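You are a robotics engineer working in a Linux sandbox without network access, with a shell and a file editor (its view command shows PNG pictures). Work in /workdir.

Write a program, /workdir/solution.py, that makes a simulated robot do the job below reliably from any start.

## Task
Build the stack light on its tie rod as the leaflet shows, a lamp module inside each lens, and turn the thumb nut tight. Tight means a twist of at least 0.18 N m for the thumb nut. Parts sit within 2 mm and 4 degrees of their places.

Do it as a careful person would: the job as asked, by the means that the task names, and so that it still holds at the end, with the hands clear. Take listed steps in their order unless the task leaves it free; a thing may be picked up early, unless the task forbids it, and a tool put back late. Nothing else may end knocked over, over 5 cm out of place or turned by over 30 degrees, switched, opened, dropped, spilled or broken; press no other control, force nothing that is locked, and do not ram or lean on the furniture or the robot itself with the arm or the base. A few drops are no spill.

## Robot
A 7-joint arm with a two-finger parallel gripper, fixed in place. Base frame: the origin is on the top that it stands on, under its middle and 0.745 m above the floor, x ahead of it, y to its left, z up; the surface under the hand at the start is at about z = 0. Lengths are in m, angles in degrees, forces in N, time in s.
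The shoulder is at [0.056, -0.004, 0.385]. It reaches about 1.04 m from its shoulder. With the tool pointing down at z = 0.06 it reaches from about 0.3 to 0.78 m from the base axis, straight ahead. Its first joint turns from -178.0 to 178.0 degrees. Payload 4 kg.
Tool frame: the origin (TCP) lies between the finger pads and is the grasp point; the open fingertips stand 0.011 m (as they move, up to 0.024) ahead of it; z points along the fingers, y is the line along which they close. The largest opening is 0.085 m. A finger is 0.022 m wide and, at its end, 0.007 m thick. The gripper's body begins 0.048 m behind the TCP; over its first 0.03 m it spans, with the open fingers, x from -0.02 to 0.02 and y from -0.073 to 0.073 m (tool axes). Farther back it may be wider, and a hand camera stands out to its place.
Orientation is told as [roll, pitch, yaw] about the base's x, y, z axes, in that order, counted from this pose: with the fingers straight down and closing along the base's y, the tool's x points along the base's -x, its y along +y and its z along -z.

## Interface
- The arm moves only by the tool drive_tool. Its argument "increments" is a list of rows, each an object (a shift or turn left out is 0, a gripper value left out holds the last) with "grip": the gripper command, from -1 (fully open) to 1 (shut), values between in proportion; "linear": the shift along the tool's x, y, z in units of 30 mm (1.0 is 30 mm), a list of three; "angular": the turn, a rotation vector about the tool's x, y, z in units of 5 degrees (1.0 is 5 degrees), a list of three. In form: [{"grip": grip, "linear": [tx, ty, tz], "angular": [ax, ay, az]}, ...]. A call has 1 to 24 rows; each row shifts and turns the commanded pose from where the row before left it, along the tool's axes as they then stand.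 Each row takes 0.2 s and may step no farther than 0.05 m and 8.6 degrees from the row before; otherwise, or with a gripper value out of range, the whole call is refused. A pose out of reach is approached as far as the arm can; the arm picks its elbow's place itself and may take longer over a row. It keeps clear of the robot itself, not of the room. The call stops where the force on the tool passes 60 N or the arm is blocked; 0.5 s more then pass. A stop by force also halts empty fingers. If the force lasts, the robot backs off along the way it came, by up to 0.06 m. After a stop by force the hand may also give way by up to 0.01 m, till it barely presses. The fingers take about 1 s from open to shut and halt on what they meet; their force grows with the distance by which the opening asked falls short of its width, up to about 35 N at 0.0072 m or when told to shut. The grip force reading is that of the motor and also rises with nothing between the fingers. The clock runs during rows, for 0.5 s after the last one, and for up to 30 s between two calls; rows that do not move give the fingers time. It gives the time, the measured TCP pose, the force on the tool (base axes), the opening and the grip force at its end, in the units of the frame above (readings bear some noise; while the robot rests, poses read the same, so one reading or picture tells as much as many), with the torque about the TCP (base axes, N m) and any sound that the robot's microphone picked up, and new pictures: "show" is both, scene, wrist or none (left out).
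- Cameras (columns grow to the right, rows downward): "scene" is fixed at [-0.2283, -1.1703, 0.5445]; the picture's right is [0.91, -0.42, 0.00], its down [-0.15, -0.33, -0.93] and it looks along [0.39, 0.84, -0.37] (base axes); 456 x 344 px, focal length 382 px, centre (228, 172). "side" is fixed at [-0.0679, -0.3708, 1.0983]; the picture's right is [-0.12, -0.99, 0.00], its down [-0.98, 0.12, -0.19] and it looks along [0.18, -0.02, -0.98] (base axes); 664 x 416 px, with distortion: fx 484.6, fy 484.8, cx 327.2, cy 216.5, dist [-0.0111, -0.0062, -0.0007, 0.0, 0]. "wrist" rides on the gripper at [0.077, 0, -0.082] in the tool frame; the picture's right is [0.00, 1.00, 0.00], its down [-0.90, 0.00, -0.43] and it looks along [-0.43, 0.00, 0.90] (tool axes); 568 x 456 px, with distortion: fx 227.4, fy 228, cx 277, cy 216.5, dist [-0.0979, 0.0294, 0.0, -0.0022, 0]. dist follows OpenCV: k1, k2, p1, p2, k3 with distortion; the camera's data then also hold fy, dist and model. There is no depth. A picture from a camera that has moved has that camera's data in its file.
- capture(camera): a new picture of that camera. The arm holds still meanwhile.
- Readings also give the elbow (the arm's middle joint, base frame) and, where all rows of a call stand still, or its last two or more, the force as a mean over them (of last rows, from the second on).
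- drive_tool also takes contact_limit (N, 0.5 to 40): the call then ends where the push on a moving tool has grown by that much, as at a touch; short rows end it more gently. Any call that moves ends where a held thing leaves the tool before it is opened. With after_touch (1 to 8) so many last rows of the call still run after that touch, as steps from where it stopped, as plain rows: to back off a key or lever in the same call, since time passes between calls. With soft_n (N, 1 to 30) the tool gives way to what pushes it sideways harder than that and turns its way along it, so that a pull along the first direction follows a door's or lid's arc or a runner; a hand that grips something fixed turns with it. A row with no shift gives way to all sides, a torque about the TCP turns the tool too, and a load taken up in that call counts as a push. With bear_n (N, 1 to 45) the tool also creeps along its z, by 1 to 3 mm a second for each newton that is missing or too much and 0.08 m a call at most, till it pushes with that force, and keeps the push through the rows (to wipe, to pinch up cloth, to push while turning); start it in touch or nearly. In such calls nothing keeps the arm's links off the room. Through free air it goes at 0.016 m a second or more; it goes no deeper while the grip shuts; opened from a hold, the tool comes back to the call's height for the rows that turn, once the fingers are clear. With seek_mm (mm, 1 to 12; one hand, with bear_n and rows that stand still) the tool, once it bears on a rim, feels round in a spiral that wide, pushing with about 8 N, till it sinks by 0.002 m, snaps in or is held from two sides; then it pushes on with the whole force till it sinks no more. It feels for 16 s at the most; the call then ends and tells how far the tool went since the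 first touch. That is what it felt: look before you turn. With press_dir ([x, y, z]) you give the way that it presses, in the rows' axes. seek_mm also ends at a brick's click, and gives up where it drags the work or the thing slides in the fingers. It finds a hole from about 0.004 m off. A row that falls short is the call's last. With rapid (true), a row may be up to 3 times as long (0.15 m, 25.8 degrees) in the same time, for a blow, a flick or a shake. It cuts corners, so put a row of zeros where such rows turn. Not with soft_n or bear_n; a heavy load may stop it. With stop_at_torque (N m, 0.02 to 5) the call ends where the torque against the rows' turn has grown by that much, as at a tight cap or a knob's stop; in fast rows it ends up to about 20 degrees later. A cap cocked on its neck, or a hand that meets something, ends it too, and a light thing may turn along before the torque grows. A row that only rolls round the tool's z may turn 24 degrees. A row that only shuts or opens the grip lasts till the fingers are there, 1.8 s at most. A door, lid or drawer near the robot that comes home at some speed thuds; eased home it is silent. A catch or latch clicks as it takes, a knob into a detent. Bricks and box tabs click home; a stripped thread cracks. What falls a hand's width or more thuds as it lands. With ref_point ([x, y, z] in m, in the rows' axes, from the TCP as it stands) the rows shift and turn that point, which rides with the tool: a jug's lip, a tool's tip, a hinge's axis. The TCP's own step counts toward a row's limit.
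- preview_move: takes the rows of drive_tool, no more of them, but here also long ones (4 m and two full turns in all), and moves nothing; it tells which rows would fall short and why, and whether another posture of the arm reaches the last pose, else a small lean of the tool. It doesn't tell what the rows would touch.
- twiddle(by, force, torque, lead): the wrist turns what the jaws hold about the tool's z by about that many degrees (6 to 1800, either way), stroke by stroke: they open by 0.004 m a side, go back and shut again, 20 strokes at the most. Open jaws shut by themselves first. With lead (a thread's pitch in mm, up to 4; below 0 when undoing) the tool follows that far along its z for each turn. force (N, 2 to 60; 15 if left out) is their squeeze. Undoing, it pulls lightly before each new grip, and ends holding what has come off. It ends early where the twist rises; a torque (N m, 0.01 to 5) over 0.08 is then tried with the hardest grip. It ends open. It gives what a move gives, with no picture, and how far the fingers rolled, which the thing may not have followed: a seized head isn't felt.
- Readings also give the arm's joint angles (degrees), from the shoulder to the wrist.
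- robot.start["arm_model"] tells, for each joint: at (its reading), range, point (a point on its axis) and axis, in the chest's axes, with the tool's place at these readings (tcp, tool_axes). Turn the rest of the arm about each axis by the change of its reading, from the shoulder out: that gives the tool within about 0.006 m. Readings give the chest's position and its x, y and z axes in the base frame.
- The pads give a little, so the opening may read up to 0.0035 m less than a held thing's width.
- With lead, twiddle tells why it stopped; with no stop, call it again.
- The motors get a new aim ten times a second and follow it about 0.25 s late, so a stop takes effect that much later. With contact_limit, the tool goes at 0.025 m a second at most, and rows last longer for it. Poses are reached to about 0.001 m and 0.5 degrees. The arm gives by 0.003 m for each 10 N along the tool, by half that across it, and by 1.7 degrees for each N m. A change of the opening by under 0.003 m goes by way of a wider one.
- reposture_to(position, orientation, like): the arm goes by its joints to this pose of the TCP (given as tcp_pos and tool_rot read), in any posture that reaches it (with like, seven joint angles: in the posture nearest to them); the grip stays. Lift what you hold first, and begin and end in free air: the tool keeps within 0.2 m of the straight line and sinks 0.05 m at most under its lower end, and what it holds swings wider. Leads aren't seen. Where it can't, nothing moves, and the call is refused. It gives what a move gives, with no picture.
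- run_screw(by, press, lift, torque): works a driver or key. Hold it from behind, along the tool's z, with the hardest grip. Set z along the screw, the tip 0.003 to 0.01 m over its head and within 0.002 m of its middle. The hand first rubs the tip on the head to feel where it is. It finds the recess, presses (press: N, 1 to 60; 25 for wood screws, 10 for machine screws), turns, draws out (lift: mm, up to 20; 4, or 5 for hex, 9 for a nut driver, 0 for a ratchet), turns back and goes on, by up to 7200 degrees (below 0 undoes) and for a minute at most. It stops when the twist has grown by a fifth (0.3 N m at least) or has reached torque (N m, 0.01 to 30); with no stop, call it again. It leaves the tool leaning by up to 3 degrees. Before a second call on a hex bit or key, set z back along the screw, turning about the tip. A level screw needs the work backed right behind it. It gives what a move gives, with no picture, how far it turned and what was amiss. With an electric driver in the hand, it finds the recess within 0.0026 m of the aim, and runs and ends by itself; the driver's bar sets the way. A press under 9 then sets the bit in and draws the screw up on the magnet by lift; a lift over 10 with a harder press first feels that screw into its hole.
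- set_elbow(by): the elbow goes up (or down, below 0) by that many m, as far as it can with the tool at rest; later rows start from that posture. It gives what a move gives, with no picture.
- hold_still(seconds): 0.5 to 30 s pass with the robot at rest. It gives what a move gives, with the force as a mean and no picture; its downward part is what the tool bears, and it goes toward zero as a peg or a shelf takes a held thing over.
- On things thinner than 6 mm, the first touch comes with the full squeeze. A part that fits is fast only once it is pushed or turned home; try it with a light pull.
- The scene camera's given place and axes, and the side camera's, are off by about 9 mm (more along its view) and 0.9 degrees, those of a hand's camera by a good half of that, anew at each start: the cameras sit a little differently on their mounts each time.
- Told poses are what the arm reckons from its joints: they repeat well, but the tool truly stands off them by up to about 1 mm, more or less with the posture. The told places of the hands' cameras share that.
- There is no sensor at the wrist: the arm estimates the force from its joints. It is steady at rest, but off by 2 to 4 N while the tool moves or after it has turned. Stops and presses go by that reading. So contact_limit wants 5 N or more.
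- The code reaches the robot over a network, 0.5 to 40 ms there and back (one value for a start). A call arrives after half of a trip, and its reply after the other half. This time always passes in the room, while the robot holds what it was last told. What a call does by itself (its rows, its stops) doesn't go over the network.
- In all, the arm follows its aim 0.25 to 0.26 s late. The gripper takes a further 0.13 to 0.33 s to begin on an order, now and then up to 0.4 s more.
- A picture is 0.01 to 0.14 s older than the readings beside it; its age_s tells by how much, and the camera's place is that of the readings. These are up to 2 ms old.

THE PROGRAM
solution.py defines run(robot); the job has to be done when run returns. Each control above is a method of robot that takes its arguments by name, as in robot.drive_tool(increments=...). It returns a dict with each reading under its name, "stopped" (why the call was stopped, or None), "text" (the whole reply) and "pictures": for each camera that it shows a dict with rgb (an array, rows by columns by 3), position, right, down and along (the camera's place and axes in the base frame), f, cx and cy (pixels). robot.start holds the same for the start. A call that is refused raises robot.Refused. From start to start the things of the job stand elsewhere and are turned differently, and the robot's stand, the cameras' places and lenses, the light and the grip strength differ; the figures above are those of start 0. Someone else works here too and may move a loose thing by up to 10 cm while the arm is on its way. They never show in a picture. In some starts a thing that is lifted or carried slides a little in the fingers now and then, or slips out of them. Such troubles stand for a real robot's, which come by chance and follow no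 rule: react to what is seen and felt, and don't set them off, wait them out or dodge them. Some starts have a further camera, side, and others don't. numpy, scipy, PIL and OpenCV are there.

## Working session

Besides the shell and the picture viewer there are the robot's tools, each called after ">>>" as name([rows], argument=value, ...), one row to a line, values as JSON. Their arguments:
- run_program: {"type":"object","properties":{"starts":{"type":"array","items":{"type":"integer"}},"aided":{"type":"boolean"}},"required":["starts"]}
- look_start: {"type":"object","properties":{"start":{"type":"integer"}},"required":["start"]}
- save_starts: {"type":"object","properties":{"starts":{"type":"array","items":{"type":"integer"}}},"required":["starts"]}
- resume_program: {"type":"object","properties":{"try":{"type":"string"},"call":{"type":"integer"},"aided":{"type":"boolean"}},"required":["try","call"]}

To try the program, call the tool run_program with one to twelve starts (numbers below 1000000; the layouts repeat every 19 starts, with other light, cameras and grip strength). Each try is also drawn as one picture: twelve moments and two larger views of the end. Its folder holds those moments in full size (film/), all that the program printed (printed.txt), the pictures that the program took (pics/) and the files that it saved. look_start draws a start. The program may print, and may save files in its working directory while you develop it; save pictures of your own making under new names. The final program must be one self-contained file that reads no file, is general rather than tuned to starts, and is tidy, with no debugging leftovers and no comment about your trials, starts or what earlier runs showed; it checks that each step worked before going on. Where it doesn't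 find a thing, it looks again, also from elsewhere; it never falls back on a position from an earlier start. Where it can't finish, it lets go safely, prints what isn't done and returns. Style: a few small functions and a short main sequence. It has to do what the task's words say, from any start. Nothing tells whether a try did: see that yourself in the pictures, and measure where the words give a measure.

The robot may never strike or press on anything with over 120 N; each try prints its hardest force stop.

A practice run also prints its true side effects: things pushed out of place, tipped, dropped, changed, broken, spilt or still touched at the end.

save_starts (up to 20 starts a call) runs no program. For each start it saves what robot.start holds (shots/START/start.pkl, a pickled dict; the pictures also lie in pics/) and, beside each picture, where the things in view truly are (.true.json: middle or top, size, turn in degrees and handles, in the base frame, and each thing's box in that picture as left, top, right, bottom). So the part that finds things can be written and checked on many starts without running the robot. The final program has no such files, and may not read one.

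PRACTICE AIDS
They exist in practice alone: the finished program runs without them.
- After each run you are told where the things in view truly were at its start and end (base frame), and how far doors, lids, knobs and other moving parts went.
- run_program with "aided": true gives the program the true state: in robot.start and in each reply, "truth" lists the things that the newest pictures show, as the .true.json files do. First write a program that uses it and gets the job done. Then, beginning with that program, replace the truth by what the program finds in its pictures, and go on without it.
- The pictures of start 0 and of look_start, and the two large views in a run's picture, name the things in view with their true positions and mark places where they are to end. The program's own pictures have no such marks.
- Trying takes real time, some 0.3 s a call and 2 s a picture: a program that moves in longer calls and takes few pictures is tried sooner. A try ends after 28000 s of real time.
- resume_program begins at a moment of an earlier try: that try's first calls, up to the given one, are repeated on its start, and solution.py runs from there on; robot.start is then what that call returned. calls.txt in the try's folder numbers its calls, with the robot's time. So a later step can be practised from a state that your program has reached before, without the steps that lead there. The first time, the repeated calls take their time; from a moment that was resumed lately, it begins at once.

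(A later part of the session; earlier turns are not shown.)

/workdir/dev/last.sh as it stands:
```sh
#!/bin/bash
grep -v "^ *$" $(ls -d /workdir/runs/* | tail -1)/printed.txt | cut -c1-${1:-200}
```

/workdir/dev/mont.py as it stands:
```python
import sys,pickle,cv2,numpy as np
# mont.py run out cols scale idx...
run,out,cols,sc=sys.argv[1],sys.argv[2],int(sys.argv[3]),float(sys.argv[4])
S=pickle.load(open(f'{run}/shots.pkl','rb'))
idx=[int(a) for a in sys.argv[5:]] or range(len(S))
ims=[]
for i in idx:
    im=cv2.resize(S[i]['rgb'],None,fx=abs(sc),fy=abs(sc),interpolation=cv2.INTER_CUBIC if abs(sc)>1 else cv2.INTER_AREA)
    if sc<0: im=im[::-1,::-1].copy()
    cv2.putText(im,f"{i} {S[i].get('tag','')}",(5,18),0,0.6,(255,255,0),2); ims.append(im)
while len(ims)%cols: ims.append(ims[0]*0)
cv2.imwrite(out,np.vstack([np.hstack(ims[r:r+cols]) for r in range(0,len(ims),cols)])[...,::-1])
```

>>> run_program(starts=[25,47,27,39,12,36], aided=true)

```text
start 25: the program ran to its end; ended at 56 s after 27 calls; force stops 0; side effects: none; picture: runs/012_start25/film.png
truly, at the start (base frame, m): lamp module middle [0.398, -0.112, 0.011], turned 149.0 degrees; white lens middle [0.327, -0.281, 0.016], turned -108.0 degrees; tier spacer middle [0.391, 0.116, 0.009], turned 170.0 degrees; lamp module middle [0.408, -0.019, 0.011], turned -130.0 degrees; green lens middle [0.779, -0.271, 0.016], turned 96.0 degrees; tier spacer middle [0.361, -0.2, 0.009], turned -52.0 degrees; lamp module middle [0.336, -0.028, 0.011], turned -124.0 degrees; yellow lens middle [0.568, -0.337, 0.016], turned 85.0 degrees; tier spacer middle [0.63, -0.259, 0.009], turned -37.0 degrees; lamp module middle [0.558, 0.061, 0.011], turned -117.0 degrees; red lens middle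 [0.601, -0.025, 0.016], turned -147.0 degrees; top cover middle [0.305, -0.118, 0.009], turned -129.0 degrees; thumb nut middle [0.479, -0.264, 0.007], turned 119.0 degrees
truly, at the end (base frame, m): lamp module middle [0.398, -0.112, 0.011], turned 149.0 degrees; white lens middle [0.327, -0.281, 0.016], turned -108.0 degrees; tier spacer middle [0.391, 0.116, 0.009], turned 170.0 degrees; lamp module middle [0.408, -0.019, 0.011], turned -130.0 degrees; green lens middle [0.779, -0.271, 0.016], turned 96.0 degrees; tier spacer middle [0.361, -0.2, 0.009], turned -52.0 degrees; lamp module middle [0.336, -0.028, 0.011], turned -124.0 degrees; yellow lens middle [0.568, -0.337, 0.016], turned 85.0 degrees; tier spacer middle [0.63, -0.259, 0.009], turned -37.0 degrees; lamp module middle [0.558, 0.061, 0.011], turned -117.0 degrees; red lens middle [0.601, -0.025, 0.016], turned -147.0 degrees; top cover middle [0.305, -0.118, 0.009], turned -129.0 degrees; thumb nut middle [0.479, -0.264, 0.007], turned 119.0 degrees
.8] o85.3 g0 q[13 19 9 136 -130 -61 27]   
#23 hover/travel/sweep/reposture t52.4 p[246.4 -197.8 300.2] F[4.4 3.0 1.5] o85.3 g0 q[7 19 2 136 -130 -63 26]   
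#24  PIC 6 
#25 hover/travel/sweep t55.2 p[487.8 -279.3 299.2] F[1.0 2.7 2.3] o85.3 g0 q[-6 26 4 122 -93 -40 45]   
#26 hover/travel/sweep/reposture t56.0 p[488.0 -279.3 300.3] F[1.0 1.6 2.8] o85.3 g0 q[-8 26 2 122 -93 -41 45]   
#27  PIC 7

start 47: the program ran to its end; ended at 62 s after 27 calls; force stops 0; side effects: none; picture: runs/012_start47/film.png
truly, at the start (base frame, m): lamp module middle [0.694, -0.224, 0.011], turned -161.0 degrees; white lens middle [0.339, -0.274, 0.016], turned 147.0 degrees; tier spacer middle [0.711, -0.288, 0.009], turned -70.0 degrees; lamp module middle [0.501, -0.076, 0.011], turned -118.0 degrees; green lens middle [0.505, -0.349, 0.016], turned 84.0 degrees; tier spacer middle [0.448, -0.142, 0.009], turned -88.0 degrees; lamp module middle [0.569, -0.141, 0.011], turned -96.0 degrees; yellow lens middle [0.604, -0.372, 0.016], turned 131.0 degrees; tier spacer middle [0.447, -0.007, 0.009], turned 158.0 degrees; lamp module middle [0.426, -0.292, 0.011], turned -155.0 degrees; red lens middle [0.434, -0.225, 0.016], turned -33.0 degrees; top cover middle [0.465, -0.418, 0.009], turned 94.0 degrees; thumb nut middle [0.323, -0.359, 0.007], turned 11.0 degrees
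truly, at the end (base frame, m): lamp module middle [0.694, -0.224, 0.011], turned -161.0 degrees; white lens middle [0.339, -0.274, 0.016], turned 147.0 degrees; tier spacer middle [0.711, -0.288, 0.009], turned -70.0 degrees; lamp module middle [0.501, -0.076, 0.011], turned -118.0 degrees; green lens middle [0.505, -0.349, 0.016], turned 84.0 degrees; tier spacer middle [0.448, -0.142, 0.009], turned -88.0 degrees; lamp module middle [0.569, -0.141, 0.011], turned -96.0 degrees; yellow lens middle [0.604, -0.372, 0.016], turned 131.0 degrees; tier spacer middle [0.447, -0.007, 0.009], turned 158.0 degrees; lamp module middle [0.426, -0.292, 0.011], turned -155.0 degrees; red lens middle [0.434, -0.225, 0.016], turned -33.0 degrees; top cover middle [0.465, -0.418, 0.009], turned 94.0 degrees; thumb nut middle [0.323, -0.359, 0.007], turned 11.0 degrees; stack light leaflet middle [0.595, -0.568, 0.133], turned 179.0 degrees
 g0 q[-10 20 7 134 -106 -50 35]   
#23 hover/travel/sweep/reposture t58.1 p[288.5 -308.1 300.5] F[1.3 2.0 -1.4] o85.3 g0 q[-15 20 1 134 -106 -52 34]   
#24  PIC 6 
#25 hover/travel/sweep t60.7 p[498.5 -450.8 299.2] F[1.6 0.2 -0.7] o85.3 g0 q[-26 35 3 102 -100 -36 62]   
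#26 hover/travel/sweep/reposture t61.5 p[498.4 -450.7 299.9] F[1.6 0.7 -1.3] o85.3 g0 q[-28 35 2 102 -99 -37 62]   
#27  PIC 7

start 27: the program ran to its end; ended at 55 s after 27 calls; force stops 0; side effects: none; picture: runs/012_start27/film.png
truly, at the start (base frame, m): lamp module middle [0.418, 0.262, 0.011], turned 42.0 degrees; white lens middle [0.459, -0.043, 0.016], turned 109.0 degrees; tier spacer middle [0.454, 0.145, 0.009], turned -5.0 degrees; lamp module middle [0.044, 0.381, 0.011], turned -82.0 degrees; green lens middle [0.633, 0.295, 0.016], turned 89.0 degrees; tier spacer middle [0.641, 0.192, 0.009], turned 9.0 degrees; lamp module middle [0.331, 0.386, 0.011], turned -85.0 degrees; yellow lens middle [0.304, 0.059, 0.016], turned 139.0 degrees; tier spacer middle [0.553, 0.264, 0.009], turned -72.0 degrees; lamp module middle [0.154, 0.242, 0.011], turned -147.0 degrees; red lens middle [0.52, 0.352, 0.016], turned 35.0 degrees; top cover middle [0.142, 0.347, 0.009], turned -148.0 degrees; thumb nut middle [0.336, 0.3, 0.007], turned -173.0 degrees
truly, at the end (base frame, m): lamp module middle [0.418, 0.262, 0.011], turned 42.0 degrees; white lens middle [0.459, -0.043, 0.016], turned 109.0 degrees; tier spacer middle [0.454, 0.145, 0.009], turned -5.0 degrees; lamp module middle [0.044, 0.381, 0.011], turned -82.0 degrees; green lens middle [0.633, 0.295, 0.016], turned 89.0 degrees; tier spacer middle [0.641, 0.192, 0.009], turned 9.0 degrees; lamp module middle [0.331, 0.386, 0.011], turned -85.0 degrees; yellow lens middle [0.304, 0.059, 0.016], turned 139.0 degrees; tier spacer middle [0.553, 0.264, 0.009], turned -72.0 degrees; lamp module middle [0.154, 0.242, 0.011], turned -147.0 degrees; red lens middle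 [0.52, 0.352, 0.016], turned 35.0 degrees; top cover middle [0.142, 0.347, 0.009], turned -148.0 degrees; thumb nut middle [0.336, 0.3, 0.007], turned -173.0 degrees; conveyor roller middle [0.792, 0.236, 0.018], turned 90.0 degrees; conveyor roller middle [0.792, 0.288, 0.018], turned 90.0 degrees; conveyor roller middle [0.792, 0.184, 0.018], turned 90.0 degrees
85.1 g0 q[61 20 4 134 -117 -57 32]   
#23 hover/travel/sweep/reposture t51.7 p[391.2 85.8 300.5] F[-4.3 -1.6 -0.8] o85.1 g0 q[58 20 0 134 -116 -58 31]   
#24  PIC 6 
#25 hover/travel/sweep t54.5 p[595.3 236.3 300.1] F[-5.6 -0.4 -1.1] o85.1 g0 q[44 31 2 111 -94 -36 54]   
#26 hover/travel/sweep/reposture t55.4 p[595.6 236.6 299.9] F[-4.9 0.0 -1.2] o85.1 g0 q[43 31 1 111 -93 -37 54]   
#27  PIC 7

start 39: the program ran to its end; ended at 45 s after 27 calls; force stops 0; side effects: none; picture: runs/012_start39/film.png
truly, at the start (base frame, m): lamp module middle [0.247, 0.779, 0.011], turned -110.0 degrees; white lens middle [0.032, 0.407, 0.016], turned -135.0 degrees; tier spacer middle [0.228, 0.639, 0.009], turned -134.0 degrees; lamp module middle [0.387, 0.518, 0.011], turned -142.0 degrees; green lens middle [0.363, 0.307, 0.016], turned 64.0 degrees; tier spacer middle [0.249, 0.344, 0.009], turned -109.0 degrees; lamp module middle [0.243, 0.549, 0.011], turned -150.0 degrees; yellow lens middle [0.11, 0.481, 0.016], turned -77.0 degrees; tier spacer middle [0.205, 0.174, 0.009], turned 153.0 degrees; lamp module middle [0.34, 0.384, 0.011], turned -132.0 degrees; red lens middle [0.138, 0.318, 0.016], turned 46.0 degrees; top cover middle [0.402, 0.631, 0.009], turned -99.0 degrees; thumb nut middle [0.408, 0.195, 0.007], turned -147.0 degrees
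truly, at the end (base frame, m): lamp module middle [0.247, 0.779, 0.011], turned -110.0 degrees; white lens middle [0.032, 0.407, 0.016], turned -135.0 degrees; tier spacer middle [0.228, 0.639, 0.009], turned -134.0 degrees; lamp module middle [0.387, 0.518, 0.011], turned -142.0 degrees; green lens middle [0.363, 0.307, 0.016], turned 64.0 degrees; tier spacer middle [0.249, 0.344, 0.009], turned -109.0 degrees; lamp module middle [0.243, 0.549, 0.011], turned -150.0 degrees; yellow lens middle [0.11, 0.481, 0.016], turned -77.0 degrees; tier spacer middle [0.205, 0.174, 0.009], turned 153.0 degrees; lamp module middle [0.34, 0.384, 0.011], turned -132.0 degrees; red lens middle [0.138, 0.318, 0.016], turned 46.0 degrees; top cover middle [0.402, 0.631, 0.009], turned -99.0 degrees; thumb nut middle [0.408, 0.195, 0.007], turned -147.0 degrees; stack light leaflet middle [0.573, 0.414, 0.133], turned -87.0 degrees
9.9] F[-3.2 -2.3 0.6] o85.2 g0 q[75 20 -14 134 -113 -62 28]   
# hover/travel/sweep/reposture reposture_to REFUSED it found no way there; nothing moved
#22  PIC 6 
#23 hover/travel/sweep t44.1 p[415.4 468.7 299.4] F[-2.9 -3.5 0.9] o85.2 g0 q[63 32 -12 111 -89 -42 53]   
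#24 hover/travel/sweep/reposture t45.2 p[415.4 469.0 299.6] F[-3.2 -3.0 0.8] o85.2 g0 q[70 31 -2 111 -91 -37 53]   
#25  PIC 7

start 12: the program ran to its end; ended at 55 s after 27 calls; force stops 0; side effects: none; picture: runs/012_start12/film.png
truly, at the start (base frame, m): lamp module middle [0.451, 0.196, 0.011], turned 109.0 degrees; white lens middle [0.581, 0.226, 0.016], turned -157.0 degrees; tier spacer middle [0.24, 0.226, 0.009], turned -128.0 degrees; lamp module middle [0.169, 0.223, 0.011], turned -81.0 degrees; green lens middle [0.485, -0.008, 0.016], turned -83.0 degrees; tier spacer middle [0.349, -0.063, 0.009], turned 117.0 degrees; lamp module middle [0.436, -0.085, 0.011], turned -136.0 degrees; yellow lens middle [0.599, 0.025, 0.016], turned -65.0 degrees; tier spacer middle [0.734, 0.262, 0.009], turned -52.0 degrees; lamp module middle [0.363, 0.176, 0.011], turned 117.0 degrees; red lens middle [0.676, 0.089, 0.016], turned -91.0 degrees; top cover middle [0.241, 0.035, 0.009], turned -73.0 degrees; thumb nut middle [0.375, 0.241, 0.007], turned 143.0 degrees; stack light leaflet middle [0.377, 0.418, 0.133], turned 1.0 degrees
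truly, at the end (base frame, m): lamp module middle [0.451, 0.196, 0.011], turned 109.0 degrees; white lens middle [0.581, 0.226, 0.016], turned -157.0 degrees; tier spacer middle [0.24, 0.226, 0.009], turned -128.0 degrees; lamp module middle [0.169, 0.223, 0.011], turned -81.0 degrees; green lens middle [0.485, -0.008, 0.016], turned -83.0 degrees; tier spacer middle [0.349, -0.063, 0.009], turned 117.0 degrees; lamp module middle [0.436, -0.085, 0.011], turned -136.0 degrees; yellow lens middle [0.599, 0.025, 0.016], turned -65.0 degrees; tier spacer middle [0.734, 0.262, 0.009], turned -52.0 degrees; lamp module middle [0.363, 0.176, 0.011], turned 117.0 degrees; red lens middle [0.676, 0.089, 0.016], turned -91.0 degrees; top cover middle [0.241, 0.035, 0.009], turned -73.0 degrees; thumb nut middle [0.375, 0.241, 0.007], turned 143.0 degrees; conveyor roller middle [0.892, 0.136, 0.018], turned 90.0 degrees; conveyor roller middle [0.892, 0.084, 0.018], turned 90.0 degrees; conveyor roller middle [0.892, 0.188, 0.018], turned 90.0 degrees
.9] o85.1 g0 q[52 20 6 133 -124 -60 30]   
#23 hover/travel/sweep/reposture t50.9 p[374.8 7.1 300.3] F[2.2 3.7 -2.0] o85.1 g0 q[47 20 -1 133 -123 -62 29]   
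#24  PIC 6 
#25 hover/travel/sweep t53.7 p[605.0 114.7 299.7] F[0.9 1.3 -2.4] o85.1 g0 q[33 28 2 117 -89 -36 49]   
#26 hover/travel/sweep/reposture t54.5 p[604.8 114.5 299.8] F[1.5 3.0 -3.1] o85.1 g0 q[31 28 0 117 -88 -36 49]   
#27  PIC 7

start 36: the program ran to its end; ended at 50 s after 27 calls; force stops 0; side effects: none; picture: runs/012_start36/film.png
truly, at the start (base frame, m): lamp module middle [0.133, 0.623, 0.011], turned 123.0 degrees; white lens middle [0.217, 0.577, 0.016], turned 39.0 degrees; tier spacer middle [0.096, 0.468, 0.009], turned -161.0 degrees; lamp module middle [0.384, 0.324, 0.011], turned 177.0 degrees; green lens middle [0.193, 0.351, 0.016], turned 177.0 degrees; tier spacer middle [0.056, 0.309, 0.009], turned 161.0 degrees; lamp module middle [0.417, 0.708, 0.011], turned 33.0 degrees; yellow lens middle [0.263, 0.329, 0.016], turned -73.0 degrees; tier spacer middle [0.395, 0.476, 0.009], turned -91.0 degrees; lamp module middle [0.342, 0.621, 0.011], turned 123.0 degrees; red lens middle [0.401, 0.158, 0.016], turned -123.0 degrees; top cover middle [0.283, 0.787, 0.009], turned 150.0 degrees; thumb nut middle [0.28, 0.631, 0.007], turned -177.0 degrees
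truly, at the end (base frame, m): lamp module middle [0.133, 0.623, 0.011], turned 123.0 degrees; white lens middle [0.217, 0.577, 0.016], turned 39.0 degrees; tier spacer middle [0.096, 0.468, 0.009], turned -161.0 degrees; lamp module middle [0.384, 0.324, 0.011], turned 177.0 degrees; green lens middle [0.193, 0.351, 0.016], turned 177.0 degrees; tier spacer middle [0.056, 0.309, 0.009], turned 161.0 degrees; lamp module middle [0.417, 0.708, 0.011], turned 33.0 degrees; yellow lens middle [0.263, 0.329, 0.016], turned -73.0 degrees; tier spacer middle [0.395, 0.476, 0.009], turned -91.0 degrees; lamp module middle [0.342, 0.621, 0.011], turned 123.0 degrees; red lens middle [0.401, 0.158, 0.016], turned -123.0 degrees; top cover middle [0.283, 0.787, 0.009], turned 150.0 degrees; thumb nut middle [0.28, 0.631, 0.007], turned -177.0 degrees; stack light leaflet middle [0.56, 0.504, 0.133], turned -93.0 degrees
1] o85.1 g0 q[81 18 3 136 -92 -44 34]   
#23 hover/travel/sweep/reposture t47.2 p[342.2 306.9 300.2] F[1.3 2.8 -0.5] o85.1 g0 q[81 19 2 136 -93 -45 34]   
#24  PIC 6 
#25 hover/travel/sweep t49.6 p[449.4 537.8 299.4] F[0.9 1.1 -0.3] o85.1 g0 q[72 42 -2 88 -110 -48 68]   
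#26 hover/travel/sweep/reposture t50.4 p[449.0 537.6 299.6] F[1.2 1.5 -0.7] o85.1 g0 q[72 42 -1 88 -110 -48 68]   
#27  PIC 7
```

```bash
cd /workdir; bash dev/last.sh | sed 's/F\[.*g0//'; grep -E "REFUS|STOP|\{" runs/01[0-5]*/printed.txt | cut -c1-250; python3 dev/mont.py runs/010_start25 pics/a.png 4 0.8
```

```text
#1 reposture t7.8 p[352.2 69.5 405.3]  q[-3 0 -16 106 0 73 0]   
#2 sweep t10.4 p[582.4 124.6 405.6]  q[8 8 -6 121 14 2 -14]   
#3 sweep/reposture t20.2 p[582.9 124.8 405.9]  q[13 8 0 122 14 1 -14]   
#4  PIC 0 
#5 hover/travel/sweep t25.1 p[641.1 -239.9 299.8]  q[-79 61 -72 95 37 25 31]   
#6 hover/travel/sweep/reposture t31.0 p[641.6 -239.8 300.3]  q[-41 38 1 97 107 -46 -63]   
#7  PIC 1 
#8 hover/travel/sweep t33.4 p[430.8 -97.5 300.7]  q[-52 19 0 136 104 -52 -33]   
#9 hover/travel/sweep/reposture t34.1 p[431.2 -97.4 299.6]  q[-52 19 0 136 104 -52 -33]   
#10  PIC 2 
#11 hover/travel/sweep t36.3 p[315.2 -173.6 300.1]  q[-71 21 12 132 125 -67 -26]   
#12 hover/travel/sweep/reposture t37.5 p[316.1 -172.9 299.9]  q[-80 21 0 132 127 -64 -29]   
#13  PIC 3 
#14 hover/travel/sweep t39.9 p[465.5 -273.3 299.4]  q[-65 27 -4 120 103 -47 -46]   
#15 hover/travel/sweep/reposture t40.9 p[465.1 -273.4 299.9]  q[-62 26 0 120 102 -48 -45]   
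#16  PIC 4 
#17 hover/travel/sweep t44.5 p[504.2 -301.1 300.0]  q[-20 22 18 131 16 -23 -18]   
#18 hover/travel/sweep/reposture t46.1 p[505.2 -301.3 300.1]  q[-33 21 1 131 1 -22 -1]   
#19 hover/travel/sweep t49.7 p[464.7 -273.6 300.8]  q[44 66 95 121 -61 32 -7]   
#20 hover/travel/sweep/reposture t55.2 p[464.8 -274.0 299.6]  q[-6 27 1 119 -104 -49 45]   
#21  PIC 5 
#22 hover/travel/sweep t57.2 p[287.7 -308.3 300.2]  q[-10 20 7 134 -106 -50 35]   
#23 hover/travel/sweep/reposture t58.1 p[288.5 -308.1 300.5]  q[-15 20 1 134 -106 -52 34]   
#24  PIC 6 
#25 hover/travel/sweep t60.7 p[498.5 -450.8 299.2]  q[-26 35 3 102 -100 -36 62]   
#26 hover/travel/sweep/reposture t61.5 p[498.4 -450.7 299.9]  q[-28 35 2 102 -99 -37 62]   
#27  PIC 7 
runs/012_start39/printed.txt:# hover/travel/sweep/reposture reposture_to REFUSED it found no way there; nothing moved
runs/012_start39/printed.txt:# hover/travel/sweep/reposture reposture_to REFUSED it found no way there; nothing movedTraceback (most recent call last):
  File "/workdir/dev/mont.py", line 4, in <module>
    S=pickle.load(open(f'{run}/shots.pkl','rb'))
                  ~~~~^^^^^^^^^^^^^^^^^^^^^^^^^
FileNotFoundError: [Errno 2] No such file or directory: 'runs/010_start25/shots.pkl'
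```

View /workdir/pics/a.png

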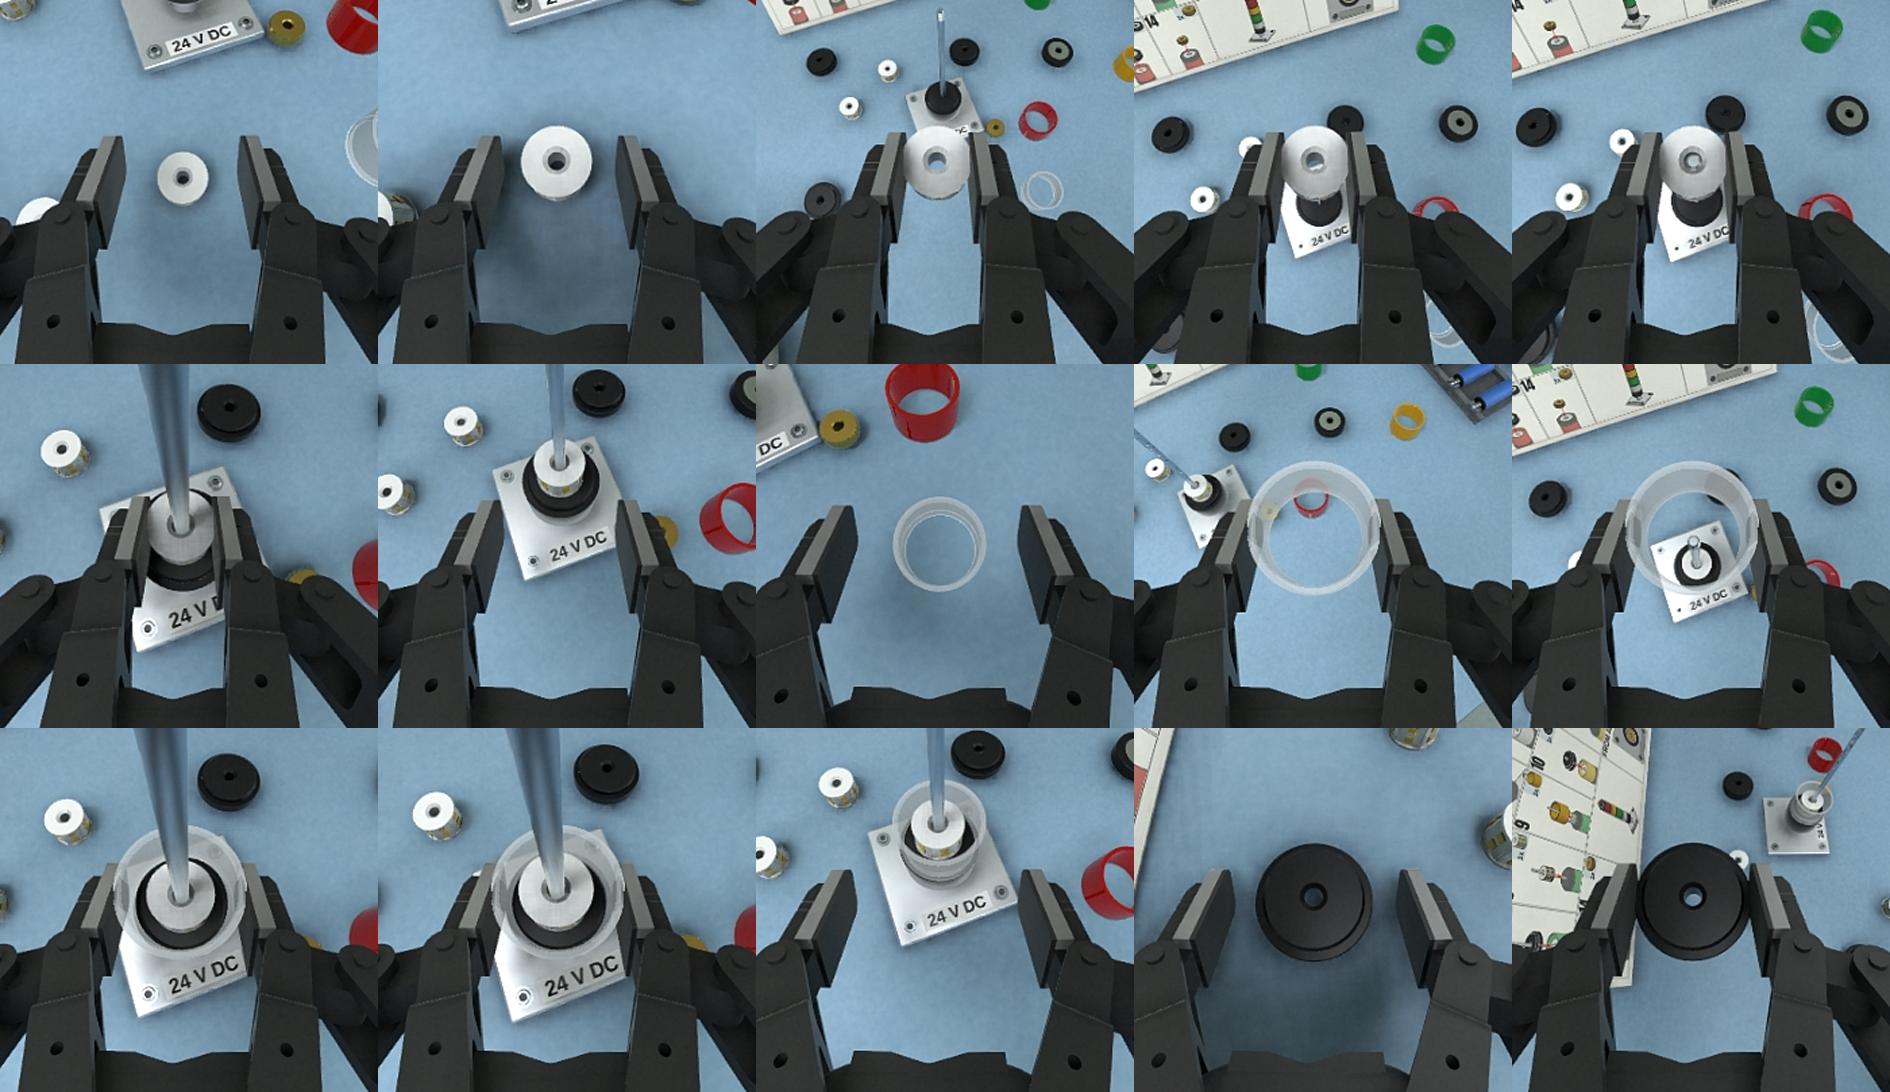

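```bash
cd /workdir && cat dev/motion.py && cat dev/spy.py && cat dev/exp2.py
```

```text
import cv2
import numpy as np
from scipy import ndimage
from scipy.optimize import least_squares
from scipy.spatial.transform import Rotation

UP = np.array([0.0, 0.0, 1.0])
TOOL_DOWN = np.diag([-1.0, 1.0, -1.0])
SHOULDER = np.array([0.06, 0.0, 0.385])
UPPER_ARM, FOREARM, HAND = 0.4208, 0.3143, 0.3095
POST = np.array([-0.09, 0.17])
WIDE = 0.085
LEAN = np.radians(50)
TRAVEL_Z = 0.30
TUCKED = 0.3


class Setback(Exception):
    """A step did not work out."""


def wrap(angle):
    return (angle + np.pi) % (2 * np.pi) - np.pi


def attitude(heading, lean):
    """Tool axes with the fingers swung by lean toward heading, the camera on top."""
    return Rotation.from_euler("ZY", [heading, -lean]).as_matrix() @ np.diag([1.0, -1.0, -1.0])


def to_polar(pos, axes):
    """The wrist's bearing, radius and height, the hand's heading from that bearing, and its lean."""
    wrist = pos - HAND * axes[:, 2] - SHOULDER
    bearing = np.arctan2(wrist[1], wrist[0])
    heading = np.arctan2(axes[0, 1], -axes[1, 1])
    lean = np.arctan2(axes[2, 0], -axes[2, 2])
    return np.array([bearing, np.hypot(*wrist[:2]), wrist[2], wrap(heading - bearing), lean])


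def from_polar(bearing, radius, height, swing, lean):
    axes = attitude(bearing + swing, lean)
    wrist = SHOULDER + [radius * np.cos(bearing), radius * np.sin(bearing), height]
    return wrist + HAND * axes[:, 2], axes


def posture(pos, axes):
    """Joint angles in degrees that reach a pose with the elbow up."""
    bearing, radius, height, _, lean = to_polar(pos, axes)
    bend = np.arccos(np.clip((radius**2 + height**2 - UPPER_ARM**2 - FOREARM**2) / (2 * UPPER_ARM * FOREARM), -1, 1))
    stoop = np.arctan2(radius, height) - np.arctan2(FOREARM * np.sin(bend), UPPER_ARM + FOREARM * np.cos(bend))
    side = 1 if lean < LEAN / 2 else -1
    m = side * Rotation.from_euler("ZY", [bearing, stoop + bend]).as_matrix().T @ axes
    return np.degrees([bearing, stoop, 0, bend, -np.arctan2(m[1, 2], m[0, 2]),
                       side * np.arccos(np.clip(side * m[2, 2], -1, 1)), np.arctan2(m[2, 1], m[2, 0])])


def in_reach(pos, axes):
    """Whether the arm takes this pose away from its joint limits, its wrist's dead centre and the post."""
    joints = abs(posture(pos, axes))
    wrist = pos - HAND * axes[:, 2]
    links = np.vstack([np.linspace(SHOULDER, wrist, 12), np.linspace(wrist, pos, 6)])
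    return ((joints < [150, 110, 1, 138, 150, 105, 140]).all() and joints[3] > 25 and joints[5] > 14
            and np.linalg.norm(links[:, :2] - POST, axis=1).min() > 0.125)


def fingertip(width):
    """How far the fingertips stand ahead of the TCP at this opening."""
    return np.sqrt(0.05715**2 - (width / 2 - 0.0055)**2) - 0.033


class Arm:
    """Moves by absolute poses; pos and axes are the commanded pose, true_pos and true_axes the measured one."""

    def __init__(self, robot):
        self.robot = robot
        self.note(robot.start)
        self.free_bearing = to_polar(self.pos, self.axes)[0]

    def note(self, reply, pose=None):
        self.reply, self.opening = reply, reply["opening"]
        self.true_pos = np.array(reply["tcp_pos"])
        self.true_axes = Rotation.from_euler("xyz", reply["tool_rot"], degrees=True).as_matrix() @ TOOL_DOWN
        arrived = pose is not None and not reply["stopped"] and np.linalg.norm(pose[0] - self.true_pos) < 0.008
        self.pos, self.axes = pose if arrived else (self.true_pos, self.true_axes)
        return arrived

    def follow(self, poses, **options):
        """Drives through the poses and tells whether it got to the last one."""
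        rows = []
        for (pos, axes), (next_pos, next_axes) in zip([(self.pos, self.axes)] + poses, poses):
            turn = Rotation.from_matrix(axes.T @ next_axes).as_rotvec(degrees=True)
            rows.append({"linear": (axes.T @ (next_pos - pos) / 0.03).tolist(), "angular": (turn / 5).tolist()})
        return all(self.note(self.robot.drive_tool(increments=rows[i:i + 24], **options), poses[i:i + 24][-1])
                   for i in range(0, len(rows), 24))

    def line(self, goal, step=0.035, **options):
        """Goes straight to goal without turning."""
        begin, axes, length = self.pos, self.axes, np.linalg.norm(goal - self.pos)
        arrived = self.follow([(pos, axes) for pos in np.linspace(begin, goal, int(length / step) + 2)[1:]], **options)
        if not arrived and options and length > 0:
            way = (goal - begin) / length
            self.pos, self.axes = begin + way * (way @ (self.true_pos - begin)), axes
        return arrived

    def feel(self, goal, step=0.002, force=8):
        """Goes slowly toward goal and stops at a touch."""
        return self.line(goal, step, contact_limit=force)

    def rise(self):
        return self.pos[2] > TRAVEL_Z - 0.005 or self.line(np.r_[self.pos[:2], TRAVEL_Z])

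    def reposture(self, pos, axes):
        angles = Rotation.from_matrix(axes @ TOOL_DOWN).as_euler("xyz", degrees=True)
        try:
            return self.note(self.robot.reposture_to(position=pos.tolist(), orientation=angles.tolist(),
                                                     like=posture(pos, axes).tolist()), (pos, axes))
        except self.robot.Refused:
            return False

    def sweep(self, end):
        """Goes evenly to a polar pose, setting the elbow upright on the way."""
        begin = to_polar(self.pos, self.axes)
        for stop in np.linspace(begin, end, int(abs(end - begin)[3] / 1.6) + 2)[1:]:
            bearing, radius, height, swing, lean = stop - begin
            way = np.linalg.norm([bearing * max(begin[1], stop[1]), radius, height])
            way += HAND * (max(abs(bearing + swing), abs(swing)) + abs(lean))
            if not self.follow([from_polar(*p) for p in np.linspace(begin, stop, int(way / 0.04) + 2)[1:]]):
                return False
            self.reposture(*from_polar(*stop))
            begin = stop
        return True

    def travel(self, pos, axes):
        """Crosses the bench to a high pose. The hand changes sides or lean tucked in, facing free room."""
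        arrived = self.rise()
        begin, end = to_polar(self.pos, self.axes), to_polar(pos, axes)
        stops = [end]
        if abs(begin[4] - end[4]) > 0.1 or (end[4] > 0.1 and begin[3] * end[3] < -0.01):
            stops[:0] = [np.array([self.free_bearing, TUCKED, TRAVEL_Z - SHOULDER[2] + HAND * np.cos(lean), 0, lean])
                         for lean in ([begin[4], end[4]] if abs(begin[4] - end[4]) > 0.1 else [end[4]])]
        return arrived and all(self.sweep(stop) for stop in stops)

    def grip(self, width):
        order = float(np.clip(1 - 2 * width / WIDE, -1, 1))
        self.note(self.robot.drive_tool(increments=[{"grip": order}]), (self.pos, self.axes))


import pickle as _pickle, sys as _sys
class Spy:
    """dev only: logs each call, keeps pictures"""
    def __init__(s, robot):
        s.r = robot; s.start = robot.start; s.Refused = robot.Refused; s.shots = []; s.last = robot.start; s.truth = robot.start.get('truth'); s.n = 0
    def __getattr__(s, name):
        def call(**kw):
            f = _sys._getframe(1); names = []
            while f and f.f_code.co_name not in ('run', '_run'): names.append(f.f_code.co_name); f = f.f_back
            who = '/'.join(n for n in names[::-1] if n not in ('follow', '<lambda>', '<listcomp>', '<genexpr>'))
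            try: r = getattr(s.r, name)(**kw)
            except s.Refused as e: print('#', who, name, 'REFUSED', e); raise
            s.n += 1
            if r.get('truth'): s.truth = r['truth']
            if 'tcp_pos' in r:
                s.last = r
                extra = {k: str(v)[:260] for k, v in r.items() if k not in ('t','tcp_pos','tool_rot','contact_force','mean force','torque','opening','gripper_force','joint angles','stopped','text','truth','pictures','elbow','chest position','chest axes',"joints allow a turn about the tool's z of") and 'as much as was asked' not in str(v)}
                print(f"#{s.n} {who} t{r['t']} p{np.round(np.array(r['tcp_pos'])*1000,1).tolist()} F{r['contact_force']} o{r['opening']*1000:.1f} g{r['gripper_force']:.0f} q{np.round(r['joint angles']).astype(int).tolist()}".replace(', ', ' '), 'STOP' if r['stopped'] else '', extra or '', f"T{r['torque']}" if name == 'twiddle' or 'stop_at_torque' in kw else '')
            for c, p in (r.get('pictures') or {}).items():
                p = dict(p, tag=f"{s.n} {who}", n=s.n, truth=r.get('truth'), tcp_pos=s.last['tcp_pos'], tool_rot=s.last['tool_rot'], opening=s.last['opening']); s.shots.append(p)
                print(f"#{s.n} {who} PIC {len(s.shots)-1}", [(t['name'], t['centre'], t['tilt']) for t in r.get('truth') or [] if 'leaf' not in t['name'] and (t['tilt'] > 2 or np.linalg.norm(np.subtract(t['centre'], s.last['tcp_pos'])) < 0.035)] or '')
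            return r
        return call
_run = run
def run(robot):
    s = Spy(robot)
    try: _run(s)
    finally:
        _pickle.dump(s.shots, open('shots.pkl', 'wb')); print(' ' * 2100)
def hover(arm, spot, swing, z=TRAVEL_Z):
    poses = [(np.r_[spot[:2], z], attitude(h, LEAN)) for h in np.radians(np.arange(0, 360, 10))]
    poses = [p for p in poses if in_reach(*p)]
    return poses and arm.travel(*min(poses, key=lambda p: abs(to_polar(*p)[3] - swing)))
def run(robot):
    a = Arm(robot); cap=lambda: robot.capture(camera='wrist')
    c=np.median([t['centre'] for t in robot.start['truth'] if 'leaf' not in t['name']],0)
    b=a.free_bearing=min(a.free_bearing,1.3)
    a.reposture(*from_polar(b,TUCKED,0.33,0,0))
    a.sweep(np.array([b,TUCKED,0.22,0,LEAN])); cap()
    d=c-SHOULDER; b=a.free_bearing=np.arctan2(d[1],d[0])
    for ang,sw in ((45,1),(135,1),(180,1),(None,1.2),(None,-1.2),(-135,-1),(-45,-1)):
        spot=c if ang is None else c+0.18*np.array([np.cos(b+np.radians(ang)),np.sin(b+np.radians(ang)),0])
        if hover(a,spot,sw): cap()
```

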